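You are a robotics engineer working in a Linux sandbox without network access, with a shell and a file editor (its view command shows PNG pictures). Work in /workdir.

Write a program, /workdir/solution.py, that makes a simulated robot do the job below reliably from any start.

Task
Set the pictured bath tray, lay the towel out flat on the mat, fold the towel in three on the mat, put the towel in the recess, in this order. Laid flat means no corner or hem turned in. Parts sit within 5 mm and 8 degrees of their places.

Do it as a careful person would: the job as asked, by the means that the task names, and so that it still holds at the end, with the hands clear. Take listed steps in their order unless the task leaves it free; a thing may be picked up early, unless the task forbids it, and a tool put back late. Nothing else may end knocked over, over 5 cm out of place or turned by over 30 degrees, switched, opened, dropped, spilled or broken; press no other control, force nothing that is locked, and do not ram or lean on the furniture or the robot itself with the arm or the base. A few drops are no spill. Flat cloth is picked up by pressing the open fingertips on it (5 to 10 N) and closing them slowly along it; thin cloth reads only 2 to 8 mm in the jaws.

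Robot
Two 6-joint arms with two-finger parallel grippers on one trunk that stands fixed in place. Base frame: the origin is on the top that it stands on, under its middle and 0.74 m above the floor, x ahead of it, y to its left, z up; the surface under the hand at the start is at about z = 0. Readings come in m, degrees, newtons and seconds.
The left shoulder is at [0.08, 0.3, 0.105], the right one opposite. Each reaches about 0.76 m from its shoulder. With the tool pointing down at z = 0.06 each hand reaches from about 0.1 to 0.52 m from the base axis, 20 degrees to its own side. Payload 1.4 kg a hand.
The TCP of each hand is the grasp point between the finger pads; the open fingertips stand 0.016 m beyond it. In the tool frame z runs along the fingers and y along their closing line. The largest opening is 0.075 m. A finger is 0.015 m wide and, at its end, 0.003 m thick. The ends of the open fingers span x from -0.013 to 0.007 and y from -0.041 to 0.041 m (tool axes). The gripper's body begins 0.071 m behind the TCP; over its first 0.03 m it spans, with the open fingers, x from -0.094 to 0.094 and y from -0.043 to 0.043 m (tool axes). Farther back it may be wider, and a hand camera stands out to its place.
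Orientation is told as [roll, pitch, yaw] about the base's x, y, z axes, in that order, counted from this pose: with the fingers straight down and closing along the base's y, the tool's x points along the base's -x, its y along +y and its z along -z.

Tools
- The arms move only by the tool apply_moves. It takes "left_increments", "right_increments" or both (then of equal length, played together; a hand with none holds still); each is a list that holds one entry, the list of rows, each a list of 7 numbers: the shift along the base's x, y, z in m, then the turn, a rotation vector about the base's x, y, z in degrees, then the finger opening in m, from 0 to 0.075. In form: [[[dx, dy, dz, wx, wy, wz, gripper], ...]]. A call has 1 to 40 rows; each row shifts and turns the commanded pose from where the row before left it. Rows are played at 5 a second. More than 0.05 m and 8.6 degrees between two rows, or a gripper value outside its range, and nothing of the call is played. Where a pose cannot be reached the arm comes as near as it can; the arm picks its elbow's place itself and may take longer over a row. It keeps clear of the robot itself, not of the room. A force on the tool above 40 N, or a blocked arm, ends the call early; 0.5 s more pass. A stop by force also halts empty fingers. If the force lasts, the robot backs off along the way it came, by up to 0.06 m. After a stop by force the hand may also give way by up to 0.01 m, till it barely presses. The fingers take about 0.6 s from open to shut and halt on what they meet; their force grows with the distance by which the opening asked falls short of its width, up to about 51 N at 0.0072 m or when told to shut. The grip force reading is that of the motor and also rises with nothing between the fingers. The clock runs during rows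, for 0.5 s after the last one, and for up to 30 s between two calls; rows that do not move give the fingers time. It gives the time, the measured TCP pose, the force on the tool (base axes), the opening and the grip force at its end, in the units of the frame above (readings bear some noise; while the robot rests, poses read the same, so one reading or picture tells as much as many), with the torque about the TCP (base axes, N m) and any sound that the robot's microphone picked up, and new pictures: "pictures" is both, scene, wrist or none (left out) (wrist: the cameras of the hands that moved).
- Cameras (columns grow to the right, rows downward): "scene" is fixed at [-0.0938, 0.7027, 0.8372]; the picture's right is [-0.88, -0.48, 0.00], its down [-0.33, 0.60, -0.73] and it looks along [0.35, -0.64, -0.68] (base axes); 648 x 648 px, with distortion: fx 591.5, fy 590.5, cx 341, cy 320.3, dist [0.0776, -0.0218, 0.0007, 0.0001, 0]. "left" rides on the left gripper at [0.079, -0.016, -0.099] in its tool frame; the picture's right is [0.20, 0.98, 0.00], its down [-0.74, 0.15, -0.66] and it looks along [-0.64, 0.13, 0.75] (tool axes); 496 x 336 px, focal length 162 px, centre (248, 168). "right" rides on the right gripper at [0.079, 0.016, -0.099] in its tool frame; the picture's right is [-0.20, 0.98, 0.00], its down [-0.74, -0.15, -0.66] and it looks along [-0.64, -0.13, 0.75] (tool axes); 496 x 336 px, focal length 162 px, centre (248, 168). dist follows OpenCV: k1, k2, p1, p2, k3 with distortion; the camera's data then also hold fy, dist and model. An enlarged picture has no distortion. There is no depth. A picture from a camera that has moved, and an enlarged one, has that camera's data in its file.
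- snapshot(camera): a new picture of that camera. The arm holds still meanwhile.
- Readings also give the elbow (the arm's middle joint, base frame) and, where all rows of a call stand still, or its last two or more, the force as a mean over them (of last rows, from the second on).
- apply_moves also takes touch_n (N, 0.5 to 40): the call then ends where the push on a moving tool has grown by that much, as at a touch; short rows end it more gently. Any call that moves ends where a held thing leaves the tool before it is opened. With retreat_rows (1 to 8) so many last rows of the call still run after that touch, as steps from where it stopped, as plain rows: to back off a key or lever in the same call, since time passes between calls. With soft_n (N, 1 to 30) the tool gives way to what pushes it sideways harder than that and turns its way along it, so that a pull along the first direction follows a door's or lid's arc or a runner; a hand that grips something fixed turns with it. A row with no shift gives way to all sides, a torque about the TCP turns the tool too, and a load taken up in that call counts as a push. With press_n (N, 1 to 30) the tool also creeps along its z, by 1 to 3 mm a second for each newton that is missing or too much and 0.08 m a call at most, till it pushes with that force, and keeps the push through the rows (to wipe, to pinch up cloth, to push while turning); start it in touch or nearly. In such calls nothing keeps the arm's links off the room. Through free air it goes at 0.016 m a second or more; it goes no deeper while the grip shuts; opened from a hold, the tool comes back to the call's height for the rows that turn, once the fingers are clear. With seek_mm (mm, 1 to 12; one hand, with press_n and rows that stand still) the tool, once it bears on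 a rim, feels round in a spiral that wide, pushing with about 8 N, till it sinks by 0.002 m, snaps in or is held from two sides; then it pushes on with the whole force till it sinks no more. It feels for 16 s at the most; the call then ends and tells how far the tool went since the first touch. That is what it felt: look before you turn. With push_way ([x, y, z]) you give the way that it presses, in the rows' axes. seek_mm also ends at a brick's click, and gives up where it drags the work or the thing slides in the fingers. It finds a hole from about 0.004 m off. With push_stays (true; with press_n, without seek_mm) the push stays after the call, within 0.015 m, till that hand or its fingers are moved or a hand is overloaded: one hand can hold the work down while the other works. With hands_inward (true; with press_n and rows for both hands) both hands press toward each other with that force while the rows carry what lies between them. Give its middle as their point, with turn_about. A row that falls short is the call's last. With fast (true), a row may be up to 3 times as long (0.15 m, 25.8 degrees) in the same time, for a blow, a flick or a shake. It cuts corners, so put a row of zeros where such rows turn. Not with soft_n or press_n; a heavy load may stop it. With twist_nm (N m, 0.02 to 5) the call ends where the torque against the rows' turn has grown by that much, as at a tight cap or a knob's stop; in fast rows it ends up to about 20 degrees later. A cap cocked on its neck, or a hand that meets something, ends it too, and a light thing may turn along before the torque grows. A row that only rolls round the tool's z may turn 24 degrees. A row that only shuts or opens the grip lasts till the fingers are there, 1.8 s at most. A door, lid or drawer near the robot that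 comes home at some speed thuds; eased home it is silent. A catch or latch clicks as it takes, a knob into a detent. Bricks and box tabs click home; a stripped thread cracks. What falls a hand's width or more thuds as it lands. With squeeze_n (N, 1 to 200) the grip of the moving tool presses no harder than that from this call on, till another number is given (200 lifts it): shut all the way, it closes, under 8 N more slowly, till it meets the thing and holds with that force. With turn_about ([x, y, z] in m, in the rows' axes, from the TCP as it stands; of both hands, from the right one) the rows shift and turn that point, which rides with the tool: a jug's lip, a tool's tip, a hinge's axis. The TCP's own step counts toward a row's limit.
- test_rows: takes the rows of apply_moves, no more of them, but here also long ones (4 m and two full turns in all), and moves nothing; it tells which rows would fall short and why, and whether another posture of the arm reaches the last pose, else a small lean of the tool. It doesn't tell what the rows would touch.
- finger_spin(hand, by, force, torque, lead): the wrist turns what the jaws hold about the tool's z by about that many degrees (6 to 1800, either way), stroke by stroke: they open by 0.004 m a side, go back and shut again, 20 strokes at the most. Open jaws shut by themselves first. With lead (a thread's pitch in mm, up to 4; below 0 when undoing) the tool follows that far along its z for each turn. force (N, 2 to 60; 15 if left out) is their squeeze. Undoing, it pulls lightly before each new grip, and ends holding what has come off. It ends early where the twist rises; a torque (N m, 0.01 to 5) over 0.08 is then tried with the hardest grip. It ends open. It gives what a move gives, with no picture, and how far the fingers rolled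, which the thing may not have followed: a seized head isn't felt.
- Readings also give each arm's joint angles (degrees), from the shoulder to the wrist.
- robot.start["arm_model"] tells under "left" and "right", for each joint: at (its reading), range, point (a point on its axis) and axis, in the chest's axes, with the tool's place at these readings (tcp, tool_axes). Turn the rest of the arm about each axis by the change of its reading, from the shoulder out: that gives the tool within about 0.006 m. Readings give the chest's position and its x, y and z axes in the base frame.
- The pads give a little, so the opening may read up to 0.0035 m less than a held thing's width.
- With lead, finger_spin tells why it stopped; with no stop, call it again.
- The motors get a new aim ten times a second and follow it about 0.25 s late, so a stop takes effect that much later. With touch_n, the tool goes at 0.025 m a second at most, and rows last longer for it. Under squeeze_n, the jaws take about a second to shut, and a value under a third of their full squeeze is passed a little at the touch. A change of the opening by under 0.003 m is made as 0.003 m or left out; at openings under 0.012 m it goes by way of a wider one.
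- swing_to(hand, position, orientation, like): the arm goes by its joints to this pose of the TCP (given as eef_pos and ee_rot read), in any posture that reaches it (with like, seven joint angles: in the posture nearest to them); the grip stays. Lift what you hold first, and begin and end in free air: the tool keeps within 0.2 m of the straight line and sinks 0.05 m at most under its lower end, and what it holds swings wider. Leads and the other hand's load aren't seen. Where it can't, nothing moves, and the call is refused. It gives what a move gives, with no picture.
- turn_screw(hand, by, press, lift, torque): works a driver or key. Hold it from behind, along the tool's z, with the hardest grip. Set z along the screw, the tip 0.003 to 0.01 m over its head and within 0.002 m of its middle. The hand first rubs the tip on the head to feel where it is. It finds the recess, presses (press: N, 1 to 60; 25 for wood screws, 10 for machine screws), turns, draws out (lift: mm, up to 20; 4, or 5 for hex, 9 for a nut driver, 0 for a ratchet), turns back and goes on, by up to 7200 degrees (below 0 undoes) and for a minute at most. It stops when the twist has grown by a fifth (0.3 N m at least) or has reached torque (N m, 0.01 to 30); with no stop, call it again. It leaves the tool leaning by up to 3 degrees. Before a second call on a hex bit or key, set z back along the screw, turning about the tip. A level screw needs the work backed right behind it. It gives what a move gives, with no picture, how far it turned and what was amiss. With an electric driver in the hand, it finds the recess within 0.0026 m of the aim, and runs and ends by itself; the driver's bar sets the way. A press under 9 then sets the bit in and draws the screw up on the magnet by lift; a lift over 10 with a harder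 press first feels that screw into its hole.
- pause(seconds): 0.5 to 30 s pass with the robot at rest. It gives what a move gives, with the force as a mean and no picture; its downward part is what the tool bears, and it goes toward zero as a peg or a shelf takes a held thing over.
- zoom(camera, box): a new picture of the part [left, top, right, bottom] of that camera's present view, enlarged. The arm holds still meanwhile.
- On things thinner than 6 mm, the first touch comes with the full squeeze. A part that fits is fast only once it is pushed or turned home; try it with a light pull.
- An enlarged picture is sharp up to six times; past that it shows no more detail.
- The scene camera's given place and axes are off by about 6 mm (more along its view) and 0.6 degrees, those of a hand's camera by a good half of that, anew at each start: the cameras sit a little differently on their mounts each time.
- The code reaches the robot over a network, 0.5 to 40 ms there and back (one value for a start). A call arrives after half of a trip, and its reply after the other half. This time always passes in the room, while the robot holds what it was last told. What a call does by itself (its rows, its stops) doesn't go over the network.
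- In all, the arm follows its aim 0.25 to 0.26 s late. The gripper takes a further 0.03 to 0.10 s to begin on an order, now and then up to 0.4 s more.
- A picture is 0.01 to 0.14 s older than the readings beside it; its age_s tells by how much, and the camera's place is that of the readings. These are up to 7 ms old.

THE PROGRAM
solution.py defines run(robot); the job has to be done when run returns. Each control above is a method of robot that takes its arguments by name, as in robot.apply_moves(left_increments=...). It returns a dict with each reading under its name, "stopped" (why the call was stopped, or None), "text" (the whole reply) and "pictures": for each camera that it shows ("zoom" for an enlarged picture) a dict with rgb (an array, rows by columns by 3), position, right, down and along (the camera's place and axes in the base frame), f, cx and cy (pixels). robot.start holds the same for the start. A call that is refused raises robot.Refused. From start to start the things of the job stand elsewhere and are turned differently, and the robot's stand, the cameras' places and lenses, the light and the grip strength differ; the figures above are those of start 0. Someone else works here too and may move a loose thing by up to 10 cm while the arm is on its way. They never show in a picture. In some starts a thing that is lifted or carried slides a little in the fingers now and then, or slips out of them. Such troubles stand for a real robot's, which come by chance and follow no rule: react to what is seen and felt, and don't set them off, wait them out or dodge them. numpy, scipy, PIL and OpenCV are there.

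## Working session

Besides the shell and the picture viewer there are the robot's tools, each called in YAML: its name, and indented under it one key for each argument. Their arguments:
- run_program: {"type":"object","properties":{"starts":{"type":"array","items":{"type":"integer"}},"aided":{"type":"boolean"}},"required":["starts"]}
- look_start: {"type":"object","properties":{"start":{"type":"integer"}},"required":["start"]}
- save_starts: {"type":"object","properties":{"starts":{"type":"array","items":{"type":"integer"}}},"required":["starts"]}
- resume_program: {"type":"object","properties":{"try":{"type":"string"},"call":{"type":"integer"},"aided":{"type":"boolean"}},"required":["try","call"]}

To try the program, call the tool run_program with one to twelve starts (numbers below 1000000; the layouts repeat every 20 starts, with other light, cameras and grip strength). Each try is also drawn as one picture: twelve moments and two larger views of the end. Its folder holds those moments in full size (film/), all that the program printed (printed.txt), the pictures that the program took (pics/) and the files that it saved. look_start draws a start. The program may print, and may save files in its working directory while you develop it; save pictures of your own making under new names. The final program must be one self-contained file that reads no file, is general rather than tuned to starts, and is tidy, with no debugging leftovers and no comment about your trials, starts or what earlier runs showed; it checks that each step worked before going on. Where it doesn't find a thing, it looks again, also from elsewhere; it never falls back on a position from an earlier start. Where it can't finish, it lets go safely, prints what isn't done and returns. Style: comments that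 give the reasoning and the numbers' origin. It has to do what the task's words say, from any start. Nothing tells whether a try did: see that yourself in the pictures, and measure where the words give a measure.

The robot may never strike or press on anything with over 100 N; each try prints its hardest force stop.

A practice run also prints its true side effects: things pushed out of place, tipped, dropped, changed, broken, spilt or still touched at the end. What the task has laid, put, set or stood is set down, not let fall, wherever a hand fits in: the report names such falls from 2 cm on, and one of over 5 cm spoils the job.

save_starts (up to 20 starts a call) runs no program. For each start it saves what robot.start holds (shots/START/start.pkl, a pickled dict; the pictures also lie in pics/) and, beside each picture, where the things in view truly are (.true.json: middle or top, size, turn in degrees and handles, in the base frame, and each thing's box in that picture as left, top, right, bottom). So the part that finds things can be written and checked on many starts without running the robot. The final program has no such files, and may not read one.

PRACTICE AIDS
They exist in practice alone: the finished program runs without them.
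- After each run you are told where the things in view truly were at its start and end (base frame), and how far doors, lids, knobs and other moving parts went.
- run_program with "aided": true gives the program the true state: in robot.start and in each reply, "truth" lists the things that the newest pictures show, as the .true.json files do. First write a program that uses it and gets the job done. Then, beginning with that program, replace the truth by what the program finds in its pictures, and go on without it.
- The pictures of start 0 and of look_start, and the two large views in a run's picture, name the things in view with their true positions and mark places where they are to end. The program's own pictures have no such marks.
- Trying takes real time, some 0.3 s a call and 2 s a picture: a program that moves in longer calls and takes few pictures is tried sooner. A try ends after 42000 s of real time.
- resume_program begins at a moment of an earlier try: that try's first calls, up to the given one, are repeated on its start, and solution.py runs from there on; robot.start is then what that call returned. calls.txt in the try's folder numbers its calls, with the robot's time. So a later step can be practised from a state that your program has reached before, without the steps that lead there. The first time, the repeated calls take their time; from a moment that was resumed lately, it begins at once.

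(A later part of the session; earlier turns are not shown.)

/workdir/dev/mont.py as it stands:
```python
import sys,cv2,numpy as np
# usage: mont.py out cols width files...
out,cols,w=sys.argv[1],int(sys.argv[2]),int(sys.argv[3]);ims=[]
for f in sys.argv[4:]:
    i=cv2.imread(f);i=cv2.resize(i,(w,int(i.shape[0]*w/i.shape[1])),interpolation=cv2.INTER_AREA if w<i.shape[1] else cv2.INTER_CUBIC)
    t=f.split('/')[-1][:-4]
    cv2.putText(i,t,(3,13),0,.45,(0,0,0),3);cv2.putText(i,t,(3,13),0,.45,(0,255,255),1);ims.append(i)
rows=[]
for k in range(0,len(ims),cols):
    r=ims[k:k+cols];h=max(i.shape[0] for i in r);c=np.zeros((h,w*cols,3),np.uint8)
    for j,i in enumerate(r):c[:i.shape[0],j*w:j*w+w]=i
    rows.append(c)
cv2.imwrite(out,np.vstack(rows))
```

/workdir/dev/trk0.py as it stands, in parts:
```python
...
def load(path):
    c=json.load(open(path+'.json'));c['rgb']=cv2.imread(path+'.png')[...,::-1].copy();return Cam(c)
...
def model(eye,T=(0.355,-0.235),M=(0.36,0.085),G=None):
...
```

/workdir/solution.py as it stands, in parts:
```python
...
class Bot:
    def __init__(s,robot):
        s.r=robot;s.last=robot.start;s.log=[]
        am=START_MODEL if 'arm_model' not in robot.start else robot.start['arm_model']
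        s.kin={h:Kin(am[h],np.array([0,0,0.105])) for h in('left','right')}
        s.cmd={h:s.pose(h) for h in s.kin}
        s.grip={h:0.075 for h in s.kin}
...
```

View /workdir/v/s.png

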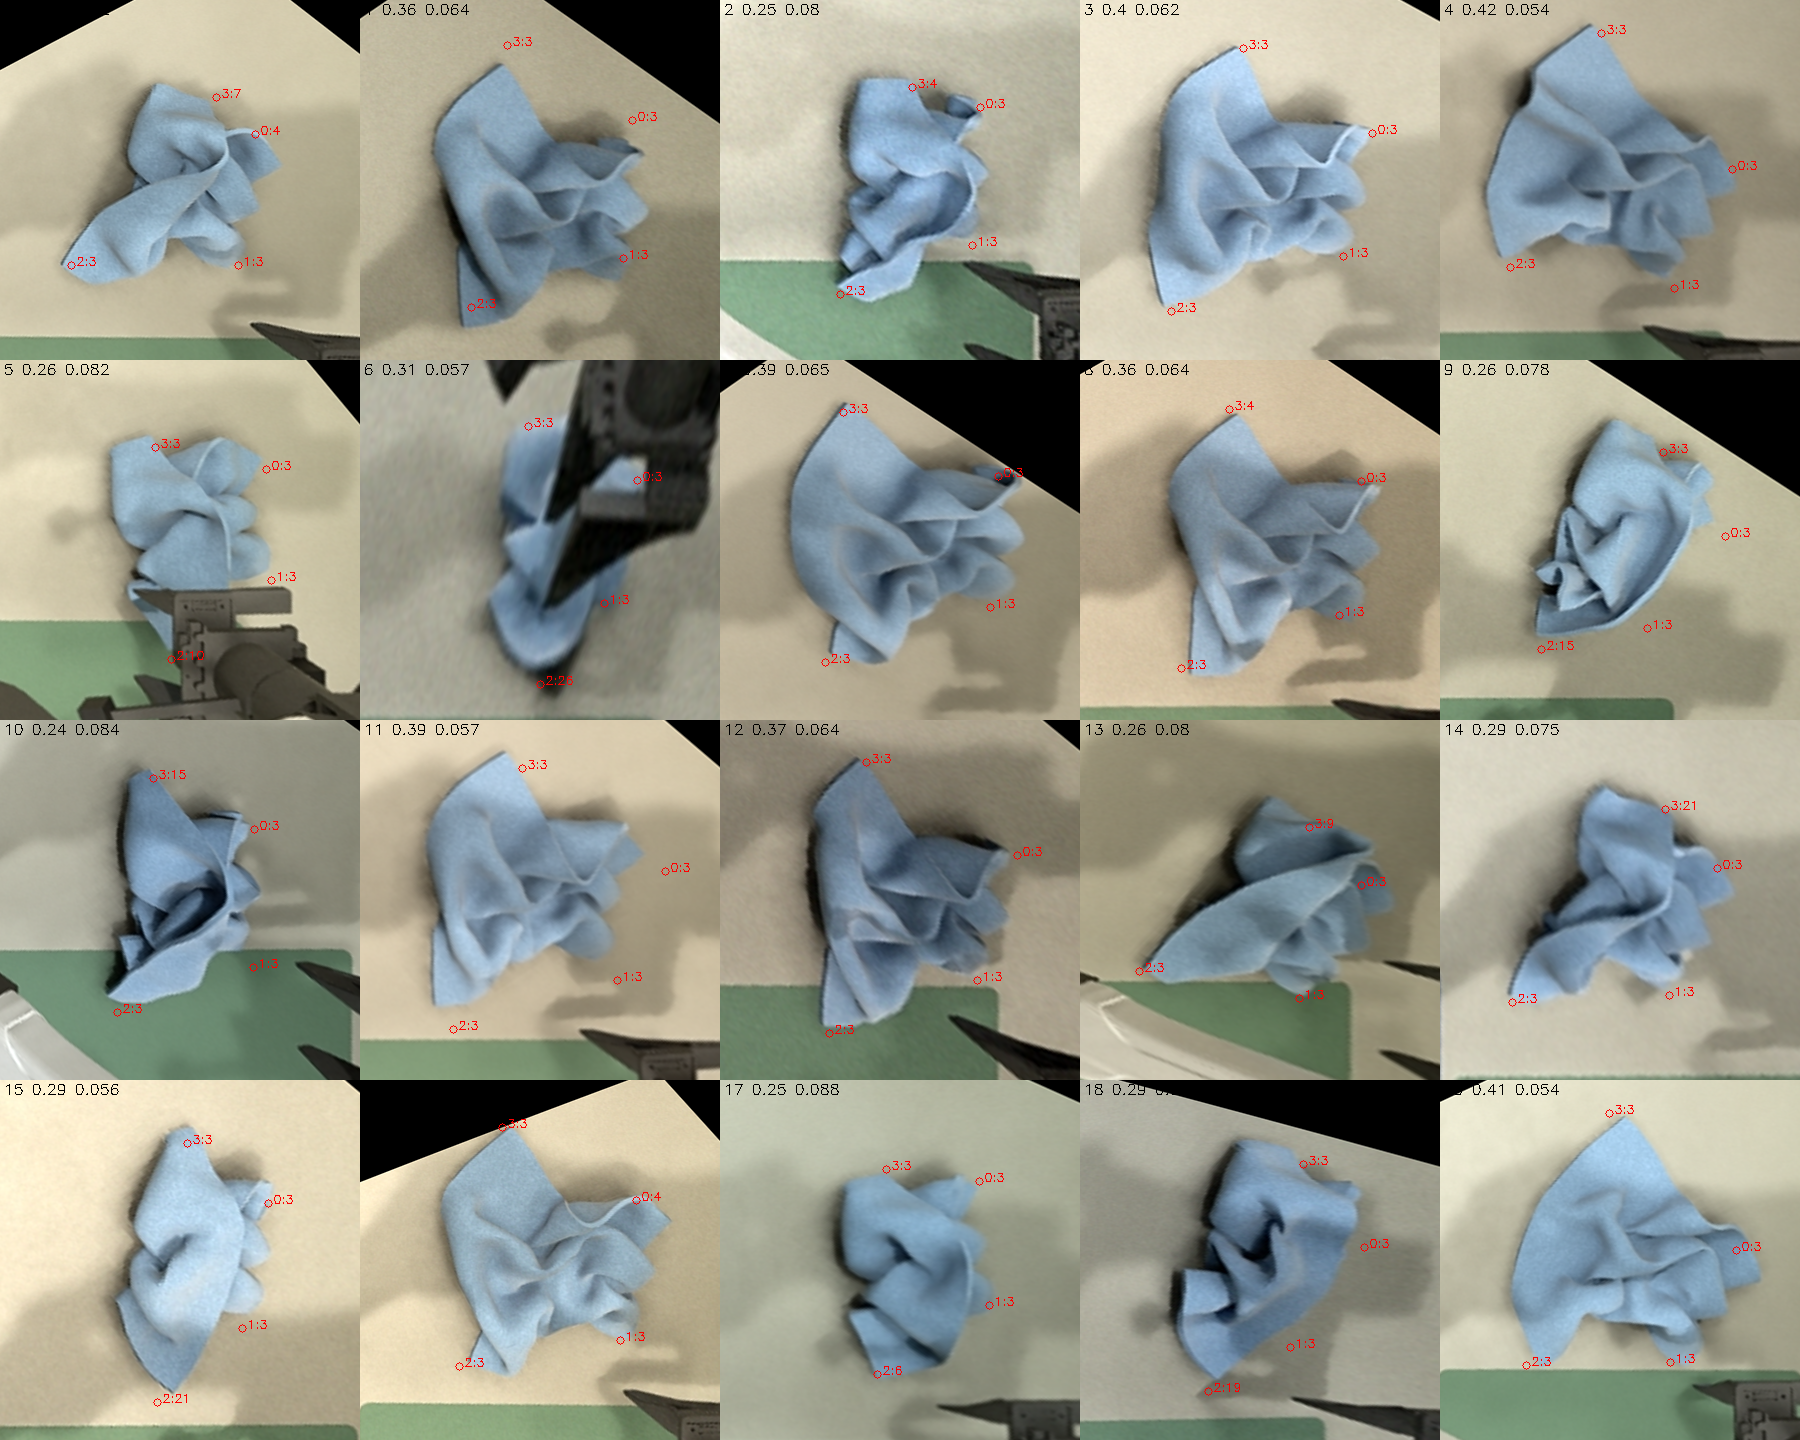

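```bash
cd /workdir; cat > dev/core1.py <<'E'
import numpy as np, cv2, pickle, time
from scipy.spatial.transform import Rotation as Ro
np.set_printoptions(precision=4,suppress=True,linewidth=150)
R0=np.diag([-1.,1,-1]);UP=np.array([0,0,1.])
def rotv(v): return cv2.Rodrigues(np.asarray(v,float))[0]
def logv(R): return Ro.from_matrix(R).as_rotvec()
def rpy(r): return Ro.from_euler('xyz',r,degrees=True).as_matrix()@R0
def tool(yaw=0,tilt=0,az=None):
    if az is None: az=yaw
    a=np.radians(az)
    return rotv(np.radians(tilt)*np.array([np.sin(a),-np.cos(a),0]))@rotv([0,0,np.radians(yaw)])@R0
class Arm:
    def __init__(s,name,m,chest):
        s.name=name;k=[i for i in range(7) if any(m['axis'][i])];s.k=k
        s.ax=np.array(m['axis'])[k]; s.ax/=np.linalg.norm(s.ax,axis=1)[:,None]
        s.pt=np.array(m['point'])[k]+chest
        s.at=np.radians(np.array(m['at'])[k]); s.rng=np.radians(np.array(m['range'])[k])
        s.tcp=np.array(m['tcp'])+chest
        u,_,v=np.linalg.svd(np.array(m['tool_axes']).T); s.Rt=u@v
        s.grip=0.075;s.lag=np.radians([.33,.8,.9,.45,.4,.7])
    def fk(s,q,full=False):
        R=np.eye(3);t=np.zeros(3);P=np.empty((6,3));A=np.empty((6,3))
        for i in range(6):
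            P[i]=R@s.pt[i]+t;A[i]=R@s.ax[i]
            R=R@rotv(s.ax[i]*(q[i]-s.at[i]));t=P[i]-R@s.pt[i]
        p=R@s.tcp+t
        return (p,R@s.Rt,P,A) if full else (p,R@s.Rt)
    def ik(s,p,R,q=None,margin=3):
        q=s.seed(p) if q is None else np.array(q,float);m=np.radians(margin)
        for it in range(40):
            pp,RR,P,A=s.fk(q,True)
            e=np.r_[p-pp,0.3*cv2.Rodrigues(R@RR.T)[0].ravel()]
            if np.abs(e).max()<3e-5: return q
            J=np.vstack([np.cross(A,pp-P).T,0.3*A.T])
            d=np.linalg.solve(J.T@J+1e-5*np.eye(6),J.T@e)
            d*=min(1,0.5/np.abs(d).max())
            qn=np.clip(q+d,s.rng[:,0]+m,s.rng[:,1]-m)
            if np.abs(qn-q).max()<1e-5: break
            q=qn
        return None
    def seed(s,p):
        b=s.pt[0];a=np.arctan2(p[1]-b[1],p[0]-b[0])*np.sign(s.ax[0][2])
        return np.array([a,.4,1.4,1.2,np.pi/2,0])
    def az(s,p): return np.degrees(np.arctan2(p[1]-s.pt[0][1],p[0]-s.pt[0][0]))
    def read(s,r):
        s.p=np.array(r[s.name+'_eef_pos']);s.R=rpy(r[s.name+'_ee_rot'])
        q=np.radians(np.array(r[s.name+'_joint angles']))[s.k];qq=s.ik(s.p,s.R,q,-5)
        s.q=q if qq is None or np.abs(qq-q).max()>.01 else qq
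        s.width=r[s.name+'_gripper_width'];s.F=np.array(r[s.name+'_ft_force'])
    def lean(s,p,yaw,extra=0,lo=0):
        for t in range(lo,121,3):
            if s.ik(p,tool(yaw,t,s.az(p))) is not None: return tool(yaw,t+(extra if t else 0),s.az(p))
    def line(s,p,R=None,step=0.03,turn=7,n=1,frm=None):
        q=s.qc if frm is None else frm
        p=np.array(p,float);p0,Q=s.fk(q);R=Q if R is None else R;w=logv(R@Q.T);out=[]
        n=int(max(n,np.ceil(np.linalg.norm(p-p0)/step),np.ceil(np.degrees(np.linalg.norm(w))/turn)))
        for k in range(1,n+1):
            q=s.ik(p0+(p-p0)*k/n,rotv(w*k/n)@Q,q,0.5)
            if q is None: raise RuntimeError(f'no ik {s.name} {p} {k}/{n}')
            out.append(q)
        return out
    def jline(s,q1,step=0.04,turn=8,n=1,frm=None):
        q0=s.qc if frm is None else frm
        while True:
            path=[q0+(q1-q0)*k/n for k in range(0,n+1)];r=np.array(s.rows(path))
            if np.linalg.norm(r[:,:3],axis=1).max()<step and np.linalg.norm(r[:,3:6],axis=1).max()<turn: return path[1:]
            n+=1
    def rows(s,path,grips=None):
        T=[s.fk(q) for q in path]
        return [[*map(float,b[0]-a[0]),*map(float,np.degrees(logv(b[1]@a[1].T))),float(s.grip if grips is None else grips[i])] for i,(a,b) in enumerate(zip(T,T[1:]))]
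class Bot:
    def __init__(s,robot):
        s.r=robot;s.log=[];s.t0=time.time();s.truth={}
        am=robot.start.get('arm_model') or MODEL
        s.L,s.Rr=s.arms=[Arm(h,am[h],np.array([0,0,0.105])) for h in('left','right')]
        s.take(robot.start)
        for a in s.arms: a.qc=a.q.copy();a.grip=min(.075,a.width)
    def take(s,r):
        s.last=r
        for a in s.arms:a.read(r)
        for t in r.get('truth') or []: s.truth[t['name']]=t
    def play(s,paths,hold=0,grips=None,**kw):
        n=max(len(p) for p in paths.values())+hold
        paths={a:[a.qc]+list(p)+[(list(p) or [a.qc])[-1]]*(n-len(p)) for a,p in paths.items()}
        G={a:[a.grip]*n for a in paths}
        for a,g in (grips or {}).items(): G[a]=list(g)+[g[-1]]*(n-len(g));a.grip=g[-1]
        for i in range(0,n,40):
            arg={a.name+'_increments':[a.rows(p[i:i+41],G[a][i:i+40])] for a,p in paths.items()}
            k=dict(kw)
            if i+40<n:k.pop('pictures',None)
            s.take(s.r.apply_moves(**arg,**k))
            extra=[l for l in s.last['text'].split('\n') if not l.startswith(('time_s','left_','right_','chest','left joints allow','right joints allow'))]
            for a,p in paths.items(): a.qc=a.q.copy() if s.last['stopped'] or 'press_n' in kw else p[i:i+41][-1]
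            s.log.append(dict({k:v for k,v in s.last.items() if k!='pictures'},qc={a.name:a.qc for a in s.arms},wall=time.time()-s.t0,pics={c:{k:v for k,v in p.items() if k!='rgb'} for c,p in s.last.get('pictures',{}).items()}))
            if extra or s.last['stopped']: print('  !!',s.last['stopped'],extra)
            if s.last['stopped']:break
        return s.last
    def aim(s,a,q):
        d=q-a.q
        return np.where(np.abs(d)>np.radians(.06),q+a.lag*np.sign(d),a.qc)
    def goto(s,a,p,R,fine=0,**kw):
        q=a.ik(np.array(p,float),R)
        if q is None: print('no ik',a.name,p);return None
        s.play({a:a.jline(s.aim(a,q))},**kw)
        for i in range(fine):
            print('   err',np.round((a.p-p)*1000,1),np.round(np.degrees(a.q-q),2),np.round(np.degrees(a.qc-a.q),2))
            if i<fine-1: s.play({a:[s.aim(a,q)]})
    def say(s,t,a): print(f'{t}: t={s.last["time_s"]:.1f} wall={time.time()-s.t0:.0f} p={a.p} cmd-p={np.round((a.fk(a.qc)[0]-a.p)*1000,1)} F={a.F} w={a.width} g={s.last[a.name+"_grasp_force"]}')
    def zs(s,P,size):
        c=s.r.start['pictures']['scene'] if 'scene' in s.r.start.get('pictures',{}) else None
        if c is None: c=s.sc=getattr(s,'sc',None) or s.r.snapshot(camera='scene')['pictures']['scene']
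        d=np.asarray(P)-c['position'];z=d@c['along'];u=c['cx']+c['f']*(d@c['right'])/z;v=c['cy']+c['f']*(d@c['down'])/z
        half=min(324,max(54,size/2*c['f']/z));u=np.clip(u,half,648-half);v=np.clip(v,half,648-half)
        r=s.r.zoom(camera='scene',box=[int(u-half),int(v-half),int(u+half),int(v+half)])
        for t in r.get('truth') or []: s.truth[t['name']]=t
        return r['pictures']['zoom']
    def save(s): pickle.dump(s.log,open('log.pkl','wb'))
E
python3 - <<'E'
import pickle
d=pickle.load(open('/workdir/shots/0/start.pkl','rb'))
open('/workdir/dev/model.py','w').write('MODEL='+repr(d['arm_model'])+'\n')
E
cat > dev/e2.py <<'E'
def towel(B):
    t=B.truth['towel'];print('   towel',t['own_corners'],t['lies_open'],t['top_z']);return np.array(t['own_corners'])
def run(robot):
    print('wall',time.strftime('%H:%M:%S'))
    B=Bot(robot);L,R=B.arms
    C=towel(B);mid=np.array(B.truth['towel']['centre'])
    k=2 if C[2][2]<0.006 else 3
    d=mid-C[k];d[2]=0;d/=np.linalg.norm(d);g=C[k]+0.028*d;g[2]=0.05
    yaw=np.degrees(np.arctan2(d[1],d[0]));yaw=(yaw-L.az(g)+90)%180-90+L.az(g)
    print('grasp',k,g,yaw)
    L.grip=0.035
    B.goto(L,g+[0,0,.06],tool(yaw),fine=3);B.say('hover',L)
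    B.play({L:L.line(g-[0,0,.015])},pictures='wrist');B.say('low',L)
    B.play({L:L.line(g-[0,0,.05],step=.005)},touch_n=3);B.say('touch',L)
    B.play({L:[L.qc]*2},press_n=7);B.say('press',L)
    B.play({L:[L.qc]*7},grips={L:np.linspace(0.03,0,7)},press_n=7,pictures='wrist');B.say('shut',L)
    B.zs(g,.2)
    B.play({L:L.line(g+[0,0,.07])},pictures='wrist');B.say('lift',L)
    B.goto(L,[.36,.25,.47],tool(-10,80),hold=3,pictures='wrist');B.say('high',L)
    B.zs([.36,.25,.25],.6);towel(B)
    p=np.array([.42,.3,.36]);B.goto(L,p,tool(0,60))
    path=L.jline(L.ik(np.array([.33,.15,.16]),tool(-30,15)),step=.03);path+=L.line([.26,.0,.035],tool(-55,0),frm=path[-1],step=.03)
    B.play({L:path});B.say('laid',L)
    B.play({L:[L.qc]*2},grips={L:[.03]});
    B.play({L:L.line([.26,.0,.12])});B.goto(L,[.2,.55,.14],tool(60,5));B.say('away',L)
    B.zs([.36,.15,0],.55);towel(B)
    B.save();print('wall',time.strftime('%H:%M:%S'))
E
cat dev/core1.py dev/model.py dev/e2.py > solution.py
```

```text
(no output)
```

run_program:
  starts: [0,8,16,19]
  aided: true

```text
start 0: the program ran to its end; ended at 31 s after 17 calls; force stops 0; side effects: none; picture: runs/004_start0/film.png
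truly, at the start (base frame, m): bath oil bottle middle [0.486, -0.422, 0.044], turned 71.0 degrees; lotion bottle middle [0.479, -0.539, 0.044], turned 110.0 degrees; mouthwash bottle middle [0.41, -0.431, 0.044], turned 14.0 degrees; cotton bud tub middle [0.387, -0.51, 0.038], turned 107.0 degrees; tub lid middle [0.23, -0.553, 0.009], turned -86.0 degrees; soap dish middle [0.301, -0.441, 0.009], turned -3.0 degrees; soap bar middle [0.212, -0.411, 0.011], turned -128.0 degrees; towel middle [0.372, 0.429, 0.024], its own corners [[0.447, 0.475, 0.004], [0.431, 0.344, 0.003], [0.263, 0.344, 0.003], [0.409, 0.511, 0.007]], 26% lying open; mat top [0.36, 0.085, 0.0], turned -90.0 degrees; recess top [0.355, -0.186, 0.006], turned -90.0 degrees; shampoo miniature middle [0.339, -0.614, 0.039], turned -44.0 degrees; soap carton middle [0.22, -0.684, 0.01], turned -87.0 degrees; comb carton middle [0.284, -0.66, 0.009], turned -84.0 degrees; face wipes pack middle [0.23, -0.8, 0.009], turned -90.0 degrees; toothbrush carton middle [0.402, -0.702, 0.01], turned -75.0 degrees; toothbrush carton middle [0.358, -0.785, 0.01], turned -80.0 degrees
truly, at the end (base frame, m): bath oil bottle middle [0.486, -0.422, 0.044], turned 71.0 degrees; lotion bottle middle [0.479, -0.539, 0.044], turned 110.0 degrees; mouthwash bottle middle [0.41, -0.431, 0.044], turned 14.0 degrees; cotton bud tub middle [0.387, -0.51, 0.038], turned 107.0 degrees; tub lid middle [0.23, -0.553, 0.009], turned -86.0 degrees; soap dish middle [0.301, -0.441, 0.009], turned -3.0 degrees; soap bar middle [0.212, -0.411, 0.011], turned -128.0 degrees; towel middle [0.376, 0.126, 0.012], its own corners [[0.521, 0.268, 0.003], [0.434, 0.098, 0.003], [0.253, 0.027, 0.032], [0.331, 0.122, 0.003]], 43%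 lying open; recess top [0.355, -0.186, 0.006], turned -90.0 degrees; shampoo miniature middle [0.339, -0.614, 0.039], turned -44.0 degrees; soap carton middle [0.22, -0.684, 0.01], turned -87.0 degrees; comb carton middle [0.284, -0.66, 0.009], turned -84.0 degrees; face wipes pack middle [0.23, -0.8, 0.009], turned -90.0 degrees; toothbrush carton middle [0.402, -0.702, 0.01], turned -75.0 degrees; toothbrush carton middle [0.358, -0.785, 0.01], turned -80.0 degrees; bath tray middle [0.355, -0.235, 0.012], turned -90.0 degrees
wall 13:41:07
   towel [[0.447, 0.475, 0.004], [0.431, 0.344, 0.003], [0.263, 0.344, 0.003], [0.409, 0.511, 0.007]] 0.26 0.082
grasp 2 [0.2851 0.3612 0.05  ] 37.94769399215882
   err [-4.1  0.2 -2.5] [-0.29  0.09  0.64  0.18 -0.09 -0.84] [-0.04 -0.89  0.26 -0.63  0.49  1.54]
   err [-0.9 -0.7 -2.4] [ 0.01 -0.13  0.7  -0.5  -0.13 -0.03] [ 0.32 -0.67 -1.6   0.05  0.53  0.73]
   err [-0.1 -0.2 -1. ] [-0.03 -0.05  0.28 -0.26 -0.09  0.02] [ 0.36  0.85 -1.18  0.71  0.49  0.68]
hover: t=2.9 wall=6 p=[0.285 0.361 0.109] cmd-p=[2.5 0.3 1.5] F=[-2.7 -0.8 -1.5] w=0.0352 g=0.1
low: t=4.0 wall=10 p=[0.28   0.36   0.0399] cmd-p=[ 5.1  1.2 -4.9] F=[-0.1  0.4  1.1] w=0.0352 g=0.0
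  !! stopped in row 7 (left hand): the force on the tool changed by as much as was asked; the commanded pose now lies on the row's line, as far along as the tool got ["stopped in row 7 (left hand): the force on the tool changed by as much as was asked; the commanded pose now lies on the row's line, as far along as the tool got"]
touch: t=5.9 wall=21 p=[0.2849 0.3612 0.0208] cmd-p=[-0. -0.  0.] F=[-1.5  0.   0.5] w=0.0352 g=0.1
press: t=6.8 wall=30 p=[0.2854 0.3613 0.0205] cmd-p=[-0. -0. -0.] F=[-0.9  0.3  3.3] w=0.0352 g=0.1
shut: t=13.7 wall=104 p=[0.2866 0.3601 0.0192] cmd-p=[-0.  0.  0.] F=[0.5 0.7 8.7] w=0.0048 g=10.9
lift: t=15.0 wall=125 p=[0.287  0.3617 0.1028] cmd-p=[-1.9 -0.5 17.2] F=[-0.3  0.  -1.5] w=0.0044 g=10.4
high: t=18.7 wall=163 p=[0.3491 0.2489 0.4592] cmd-p=[ 4.1 -0.2 22.5] F=[-0.5  0.5 -1.9] w=0.0044 g=8.7
   towel [[0.453, 0.28, 0.136], [0.373, 0.19, 0.224], [0.362, 0.243, 0.423], [0.293, 0.283, 0.276]] 0.14 0.477
laid: t=24.2 wall=220 p=[0.2571 0.0079 0.0294] cmd-p=[ 2.9 -7.9  5.6] F=[-2.3  3.5  1.8] w=0.0041 g=8.0
away: t=30.7 wall=251 p=[0.1939 0.5519 0.1273] cmd-p=[ 4.2 -3.3 12.6] F=[1.9 3.9 1.2] w=0.0303 g=0.1
   towel [[0.521, 0.268, 0.003], [0.434, 0.098, 0.003], [0.253, 0.027, 0.032], [0.331, 0.122, 0.003]] 0.43 0.045
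wall 13:45:20

start 8: the program ran to its end; ended at 28 s after 17 calls; force stops 0; side effects: none; picture: runs/004_start8/film.png
truly, at the start (base frame, m): bath oil bottle middle [0.193, -0.521, 0.044], turned -51.0 degrees; lotion bottle middle [0.48, -0.536, 0.044], turned 116.0 degrees; mouthwash bottle middle [0.284, -0.456, 0.044], turned -152.0 degrees; cotton bud tub middle [0.57, -0.47, 0.038], turned -131.0 degrees; tub lid middle [0.38, -0.482, 0.009], turned -2.0 degrees; soap dish middle [0.425, -0.414, 0.009], turned 179.0 degrees; soap bar middle [0.224, -0.44, 0.011], turned -103.0 degrees; towel middle [0.403, 0.432, 0.018], its own corners [[0.505, 0.491, 0.003], [0.483, 0.357, 0.003], [0.325, 0.304, 0.003], [0.373, 0.562, 0.004]], 36% lying open; mat top [0.36, 0.085, 0.0], turned -90.0 degrees; recess top [0.355, -0.186, 0.006], turned -90.0 degrees; shampoo miniature middle [0.339, -0.614, 0.039], turned -44.0 degrees; comb carton middle [0.284, -0.66, 0.009], turned -84.0 degrees; soap carton middle [0.22, -0.684, 0.01], turned -87.0 degrees; bath tray middle [0.355, -0.235, 0.012], turned -90.0 degrees; toothbrush carton middle [0.402, -0.702, 0.01], turned -75.0 degrees; face wipes pack middle [0.485, -0.632, 0.009], turned 0.0 degrees
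truly, at the end (base frame, m): bath oil bottle middle [0.193, -0.521, 0.044], turned -51.0 degrees; lotion bottle middle [0.48, -0.536, 0.044], turned 116.0 degrees; mouthwash bottle middle [0.284, -0.456, 0.044], turned -152.0 degrees; cotton bud tub middle [0.57, -0.47, 0.038], turned -131.0 degrees; tub lid middle [0.38, -0.482, 0.009], turned -2.0 degrees; soap dish middle [0.425, -0.414, 0.009], turned 179.0 degrees; soap bar middle [0.224, -0.44, 0.011], turned -103.0 degrees; towel middle [0.373, 0.13, 0.016], its own corners [[0.457, 0.275, 0.003], [0.361, 0.119, 0.003], [0.228, 0.002, 0.013], [0.394, 0.223, 0.044]], 39% lying open; recess top [0.355, -0.186, 0.006], turned -90.0 degrees; shampoo miniature middle [0.339, -0.614, 0.039], turned -44.0 degrees; comb carton middle [0.284, -0.66, 0.009], turned -84.0 degrees; soap carton middle [0.22, -0.684, 0.01], turned -87.0 degrees; bath tray middle [0.355, -0.235, 0.012], turned -90.0 degrees; toothbrush carton middle [0.402, -0.702, 0.01], turned -75.0 degrees; face wipes pack middle [0.485, -0.632, 0.009], turned 0.0 degrees; face wipes pack middle [0.23, -0.8, 0.009], turned -90.0 degrees
wall 13:41:07
   towel [[0.505, 0.491, 0.003], [0.483, 0.357, 0.003], [0.325, 0.304, 0.003], [0.373, 0.562, 0.004]] 0.36 0.064
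grasp 2 [0.3396 0.3279 0.05  ] 58.64291477599005
   err [-4.5 -1.1 -0.8] [ 0.1  -0.13  0.44  0.47 -0.08 -1.05] [-0.43 -0.67  0.46 -0.92  0.48  1.75]
   err [-0.6 -0.8 -0.3] [ 0.08 -0.09  0.19 -0.03 -0.07  0.13] [-0.41  0.89 -1.09 -0.42  0.47  0.57]
   err [ 1.4 -0.1  0.7] [ 0.08  0.04 -0.24 -0.08  0.01  0.04] [-0.41  0.76 -0.66 -0.37  0.39 -0.74]
hover: t=3.6 wall=10 p=[0.341  0.3278 0.1107] cmd-p=[ 3.5  4.4 -1.3] F=[-3.4 -1.2 -1.5] w=0.035 g=0.0
low: t=4.7 wall=15 p=[0.3354 0.3257 0.041 ] cmd-p=[ 4.2  2.2 -6. ] F=[-0.2  1.2  0.8] w=0.035 g=0.0
  !! stopped in row 7 (left hand): the force on the tool changed by as much as was asked; the commanded pose now lies on the row's line, as far along as the tool got ["stopped in row 7 (left hand): the force on the tool changed by as much as was asked; the commanded pose now lies on the row's line, as far along as the tool got"]
touch: t=6.6 wall=30 p=[0.3402 0.327  0.0214] cmd-p=[ 0. -0.  0.] F=[-0.7 -0.3  0.9] w=0.035 g=0.1
press: t=7.5 wall=38 p=[0.3406 0.3279 0.0211] cmd-p=[-0. -0. -0.] F=[ 0.2 -0.4  3.1] w=0.035 g=0.2
shut: t=10.4 wall=64 p=[0.3435 0.3275 0.0194] cmd-p=[-0. -0.  0.] F=[-0.7  0.2  8. ] w=0.0034 g=60.0
lift: t=11.8 wall=76 p=[0.3397 0.3268 0.0975] cmd-p=[-0.1  1.1 22.5] F=[ 0.   0.5 -2.6] w=0.0034 g=59.7
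high: t=15.7 wall=129 p=[0.3489 0.2516 0.4528] cmd-p=[ 4.3 -2.9 28.9] F=[ 0.   1.2 -2.6] w=0.003 g=60.3
   towel [[0.384, 0.293, 0.147], [0.374, 0.192, 0.263], [0.359, 0.254, 0.41], [0.381, 0.31, 0.247]] 0.13 0.473
laid: t=21.1 wall=188 p=[0.2544 0.0074 0.0261] cmd-p=[ 5.6 -7.4  8.9] F=[-1.9  4.8  0.1] w=0.003 g=59.8
away: t=27.8 wall=226 p=[0.1952 0.5493 0.1221] cmd-p=[ 2.9 -0.7 17.8] F=[2.5 3.4 1.6] w=0.03 g=0.0
   towel [[0.457, 0.275, 0.003], [0.361, 0.119, 0.003], [0.228, 0.002, 0.013], [0.394, 0.223, 0.044]] 0.39 0.048
wall 13:44:55

start 16: the program ran to its end; ended at 32 s after 17 calls; force stops 0; side effects: none; picture: runs/004_start16/film.png
truly, at the start (base frame, m): bath oil bottle middle [0.437, -0.4, 0.044], turned 16.0 degrees; lotion bottle middle [0.405, -0.538, 0.044], turned -19.0 degrees; mouthwash bottle middle [0.57, -0.475, 0.044], turned 57.0 degrees; cotton bud tub middle [0.272, -0.505, 0.038], turned 87.0 degrees; tub lid middle [0.224, -0.601, 0.009], turned -174.0 degrees; soap dish middle [0.327, -0.43, 0.009], turned 2.0 degrees; soap bar middle [0.214, -0.44, 0.011], turned -82.0 degrees; towel middle [0.365, 0.42, 0.019], its own corners [[0.461, 0.48, 0.004], [0.445, 0.339, 0.003], [0.285, 0.313, 0.003], [0.327, 0.552, 0.003]], 37% lying open; mat top [0.36, 0.085, 0.0], turned -90.0 degrees; recess top [0.355, -0.186, 0.006], turned -90.0 degrees; soap carton middle [0.22, -0.684, 0.01], turned -87.0 degrees; comb carton middle [0.284, -0.66, 0.009], turned -84.0 degrees; shampoo miniature middle [0.339, -0.614, 0.039], turned -44.0 degrees; face wipes pack middle [0.23, -0.8, 0.009], turned -90.0 degrees; toothbrush carton middle [0.402, -0.702, 0.01], turned -75.0 degrees; toothbrush carton middle [0.358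, -0.785, 0.01], turned -80.0 degrees
truly, at the end (base frame, m): bath oil bottle middle [0.437, -0.4, 0.044], turned 16.0 degrees; lotion bottle middle [0.405, -0.538, 0.044], turned -19.0 degrees; mouthwash bottle middle [0.57, -0.475, 0.044], turned 57.0 degrees; cotton bud tub middle [0.272, -0.505, 0.038], turned 87.0 degrees; tub lid middle [0.224, -0.601, 0.009], turned -174.0 degrees; soap dish middle [0.327, -0.43, 0.009], turned 2.0 degrees; soap bar middle [0.214, -0.44, 0.011], turned -82.0 degrees; towel middle [0.36, 0.103, 0.013], its own corners [[0.407, 0.288, 0.003], [0.377, 0.042, 0.003], [0.248, 0.035, 0.008], [0.352, 0.202, 0.003]], 42% lying open; mat top [0.36, 0.085, 0.0], turned -90.0 degrees; recess top [0.355, -0.186, 0.006], turned -90.0 degrees; soap carton middle [0.22, -0.684, 0.01], turned -87.0 degrees; comb carton middle [0.284, -0.66, 0.009], turned -84.0 degrees; shampoo miniature middle [0.339, -0.614, 0.039], turned -44.0 degrees; face wipes pack middle [0.23, -0.8, 0.009], turned -90.0 degrees; toothbrush carton middle [0.402, -0.702, 0.01], turned -75.0 degrees; toothbrush carton middle [0.358, -0.785, 0.01], turned -80.0 degrees
wall 13:41:07
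   towel [[0.461, 0.48, 0.004], [0.445, 0.339, 0.003], [0.285, 0.313, 0.003], [0.327, 0.552, 0.003]] 0.37 0.063
grasp 2 [0.3018 0.3354 0.05  ] 53.21587441510309
   err [-4.5 -0.1 -0.6] [-0.04  0.03  0.24  0.66  0.05 -1.16] [-0.29 -0.83  0.66 -1.11  0.35  1.86]
   err [-0.9  0.1 -0.1] [-0.05 -0.14  0.17  0.04  0.08  0.23] [-0.28 -0.66 -1.07 -0.49  0.32  0.47]
   err [-0.2  0.2  0.1] [-0.1  -0.09  0.07 -0.04 -0.08 -0.02] [-0.23  0.89 -0.97 -0.41 -0.32 -0.68]
hover: t=3.5 wall=7 p=[0.3016 0.3356 0.1101] cmd-p=[5.6 2.  0.1] F=[-2.  -0.7 -1.8] w=0.035 g=0.0
low: t=4.6 wall=11 p=[0.2973 0.3344 0.04  ] cmd-p=[ 4.5  1.  -5. ] F=[0.6 0.  1.8] w=0.035 g=0.0
  !! stopped in row 6 (left hand): the force on the tool changed by as much as was asked; the commanded pose now lies on the row's line, as far along as the tool got ["stopped in row 6 (left hand): the force on the tool changed by as much as was asked; the commanded pose now lies on the row's line, as far along as the tool got"]
touch: t=6.4 wall=22 p=[0.3021 0.3357 0.023 ] cmd-p=[ 0. -0. -0.] F=[-1.   0.2  2.8] w=0.0349 g=0.0
press: t=7.3 wall=31 p=[0.3023 0.3355 0.023 ] cmd-p=[-0. -0. -0.] F=[-1.5 -0.1  3.4] w=0.035 g=0.1
shut: t=14.5 wall=105 p=[0.3059 0.3337 0.0202] cmd-p=[-0. -0.  0.] F=[-1.1  0.9  8.3] w=0.005 g=13.2
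lift: t=15.9 wall=128 p=[0.3017 0.3347 0.1021] cmd-p=[ 0.1  0.7 17.9] F=[-0.1 -0.7 -1.6] w=0.0048 g=10.8
high: t=19.7 wall=163 p=[0.3477 0.2504 0.4598] cmd-p=[ 5.5 -1.7 21.9] F=[ 0.1  1.6 -2.4] w=0.0043 g=8.7
   towel [[0.398, 0.348, 0.181], [0.407, 0.169, 0.296], [0.364, 0.243, 0.417], [0.334, 0.29, 0.259]] 0.15 0.484
laid: t=25.2 wall=220 p=[0.2557 0.0077 0.0302] cmd-p=[ 4.3 -7.7  4.8] F=[-1.4  2.9  1.5] w=0.0041 g=7.1
away: t=31.9 wall=256 p=[0.1943 0.5511 0.1261] cmd-p=[ 3.8 -2.5 13.8] F=[1.5 3.9 1.5] w=0.0301 g=0.1
   towel [[0.407, 0.288, 0.003], [0.377, 0.042, 0.003], [0.248, 0.035, 0.008], [0.352, 0.202, 0.003]] 0.42 0.035
wall 13:45:24

start 19: the program ran to its end; ended at 31 s after 17 calls; force stops 0; side effects: none; picture: runs/004_start19/film.png
truly, at the start (base frame, m): bath oil bottle middle [0.41, -0.444, 0.044], turned 89.0 degrees; lotion bottle middle [0.284, -0.471, 0.044], turned -43.0 degrees; mouthwash bottle middle [0.359, -0.506, 0.044], turned 123.0 degrees; cotton bud tub middle [0.552, -0.451, 0.038], turned -85.0 degrees; tub lid middle [0.182, -0.478, 0.009], turned 154.0 degrees; soap dish middle [0.368, -0.375, 0.009], turned -1.0 degrees; soap bar middle [0.255, -0.38, 0.011], turned -93.0 degrees; towel middle [0.374, 0.429, 0.017], its own corners [[0.49, 0.438, 0.003], [0.425, 0.326, 0.003], [0.28, 0.323, 0.003], [0.364, 0.576, 0.003]], 41% lying open; mat top [0.36, 0.135, 0.0], turned -90.0 degrees; recess top [0.355, -0.136, 0.006], turned -90.0 degrees; shampoo miniature middle [0.339, -0.564, 0.039], turned -44.0 degrees; soap carton middle [0.22, -0.634, 0.01], turned -87.0 degrees; comb carton middle [0.284, -0.61, 0.009], turned -84.0 degrees; toothbrush carton middle [0.402, -0.652, 0.01], turned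 -75.0 degrees; face wipes pack middle [0.23, -0.75, 0.009], turned -90.0 degrees; toothbrush carton middle [0.358, -0.735, 0.01], turned -80.0 degrees
truly, at the end (base frame, m): bath oil bottle middle [0.41, -0.444, 0.044], turned 89.0 degrees; lotion bottle middle [0.284, -0.471, 0.044], turned -43.0 degrees; mouthwash bottle middle [0.359, -0.506, 0.044], turned 123.0 degrees; cotton bud tub middle [0.552, -0.451, 0.038], turned -85.0 degrees; tub lid middle [0.182, -0.478, 0.009], turned 154.0 degrees; soap dish middle [0.368, -0.375, 0.009], turned -1.0 degrees; soap bar middle [0.255, -0.38, 0.011], turned -93.0 degrees; towel middle [0.346, 0.126, 0.012], its own corners [[0.364, 0.326, 0.017], [0.42, 0.085, 0.003], [0.222, -0.028, 0.004], [0.373, 0.192, 0.003]], 47% lying open; mat top [0.36, 0.135, 0.0], turned -90.0 degrees; recess top [0.355, -0.136, 0.006], turned -90.0 degrees; shampoo miniature middle [0.339, -0.564, 0.039], turned -44.0 degrees; soap carton middle [0.22, -0.634, 0.01], turned -87.0 degrees; comb carton middle [0.284, -0.61, 0.009], turned -84.0 degrees; toothbrush carton middle [0.402, -0.652, 0.01], turned -75.0 degrees; face wipes pack middle [0.23, -0.75, 0.009], turned -90.0 degrees; toothbrush carton middle [0.358, -0.735, 0.01], turned -80.0 degrees
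wall 13:41:07
   towel [[0.49, 0.438, 0.003], [0.425, 0.326, 0.003], [0.28, 0.323, 0.003], [0.364, 0.576, 0.003]] 0.41 0.054
grasp 2 [0.2986 0.3439 0.05  ] 48.43363036245053
   err [-3.   0.9 -1.2] [-0.23  0.28  0.12  0.41 -0.02 -1.16] [-0.1  -1.08  0.78 -0.86  0.42  1.86]
   err [ 0.4  0.1 -0.9] [-0.01  0.19  0.03 -0.13 -0.05 -0.05] [ 0.34 -0.99 -0.93 -0.32  0.45  0.75]
   err [1.1 0.8 1.8] [-0.13 -0.22 -0.25 -0.03 -0.04  0.04] [ 0.46 -0.58 -0.65  0.48  0.44  0.66]
hover: t=3.4 wall=7 p=[0.2997 0.3447 0.1118] cmd-p=[ 1.1 -0.8  4.8] F=[ 0.3  0.4 -1.3] w=0.035 g=0.0
low: t=4.5 wall=10 p=[0.294  0.3425 0.0429] cmd-p=[ 4.6  1.4 -7.9] F=[0.9 0.2 1.3] w=0.035 g=0.0
  !! stopped in row 7 (left hand): the force on the tool changed by as much as was asked; the commanded pose now lies on the row's line, as far along as the tool got ["stopped in row 7 (left hand): the force on the tool changed by as much as was asked; the commanded pose now lies on the row's line, as far along as the tool got"]
touch: t=6.4 wall=24 p=[0.2984 0.344  0.0194] cmd-p=[-0.  0.  0.] F=[0.5 0.2 2.9] w=0.035 g=0.1
press: t=7.3 wall=32 p=[0.2985 0.3439 0.0196] cmd-p=[0. 0. 0.] F=[-1.8 -0.8  3.3] w=0.035 g=0.0
shut: t=14.0 wall=104 p=[0.298  0.3441 0.018 ] cmd-p=[-0.  0.  0.] F=[-0.1  0.7  8.1] w=0.0048 g=13.1
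lift: t=15.3 wall=125 p=[0.3029 0.3448 0.104 ] cmd-p=[-4.3 -0.9 16. ] F=[ 0.1  0.  -0.8] w=0.0046 g=12.4
high: t=19.0 wall=163 p=[0.3525 0.2545 0.4647] cmd-p=[ 0.7 -5.8 17. ] F=[ 0.   1.3 -3.4] w=0.0046 g=11.0
   towel [[0.364, 0.306, 0.13], [0.379, 0.187, 0.278], [0.362, 0.252, 0.434], [0.366, 0.262, 0.227]] 0.11 0.497
laid: t=24.5 wall=223 p=[0.2574 0.0051 0.0274] cmd-p=[ 2.6 -5.1  7.6] F=[-1.1  2.7  0.9] w=0.0046 g=11.7
away: t=31.1 wall=256 p=[0.1941 0.5506 0.1273] cmd-p=[ 4.  -2.  12.6] F=[1.1 3.2 1.7] w=0.0297 g=0.1
   towel [[0.364, 0.326, 0.017], [0.42, 0.085, 0.003], [0.222, -0.028, 0.004], [0.373, 0.192, 0.003]] 0.47 0.038
wall 13:45:24
```

```bash
cd /workdir; ls runs
```

```text
002_start6
003_start16
004_start0
004_start16
004_start19
004_start8
```

```bash
cd /workdir; ls runs/004_start0/pics | grep png | tr '\n' ' '; for s in 0 8 16 19; do z=($(ls runs/004_start$s/pics/*_zoom.png)); l=($(ls runs/004_start$s/pics/*_left.png)); echo ${z[0]} ${z[1]} ${z[2]} ${l[2]}; done > /tmp/f.txt; python3 dev/mont.py v/s.png 4 440 $(cat /tmp/f.txt)
```

```text
000_left.png 000_right.png 000_scene.png 004_left.png 008_left.png 010_zoom.png 011_left.png 012_left.png 014_zoom.png 022_zoom.png 
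```

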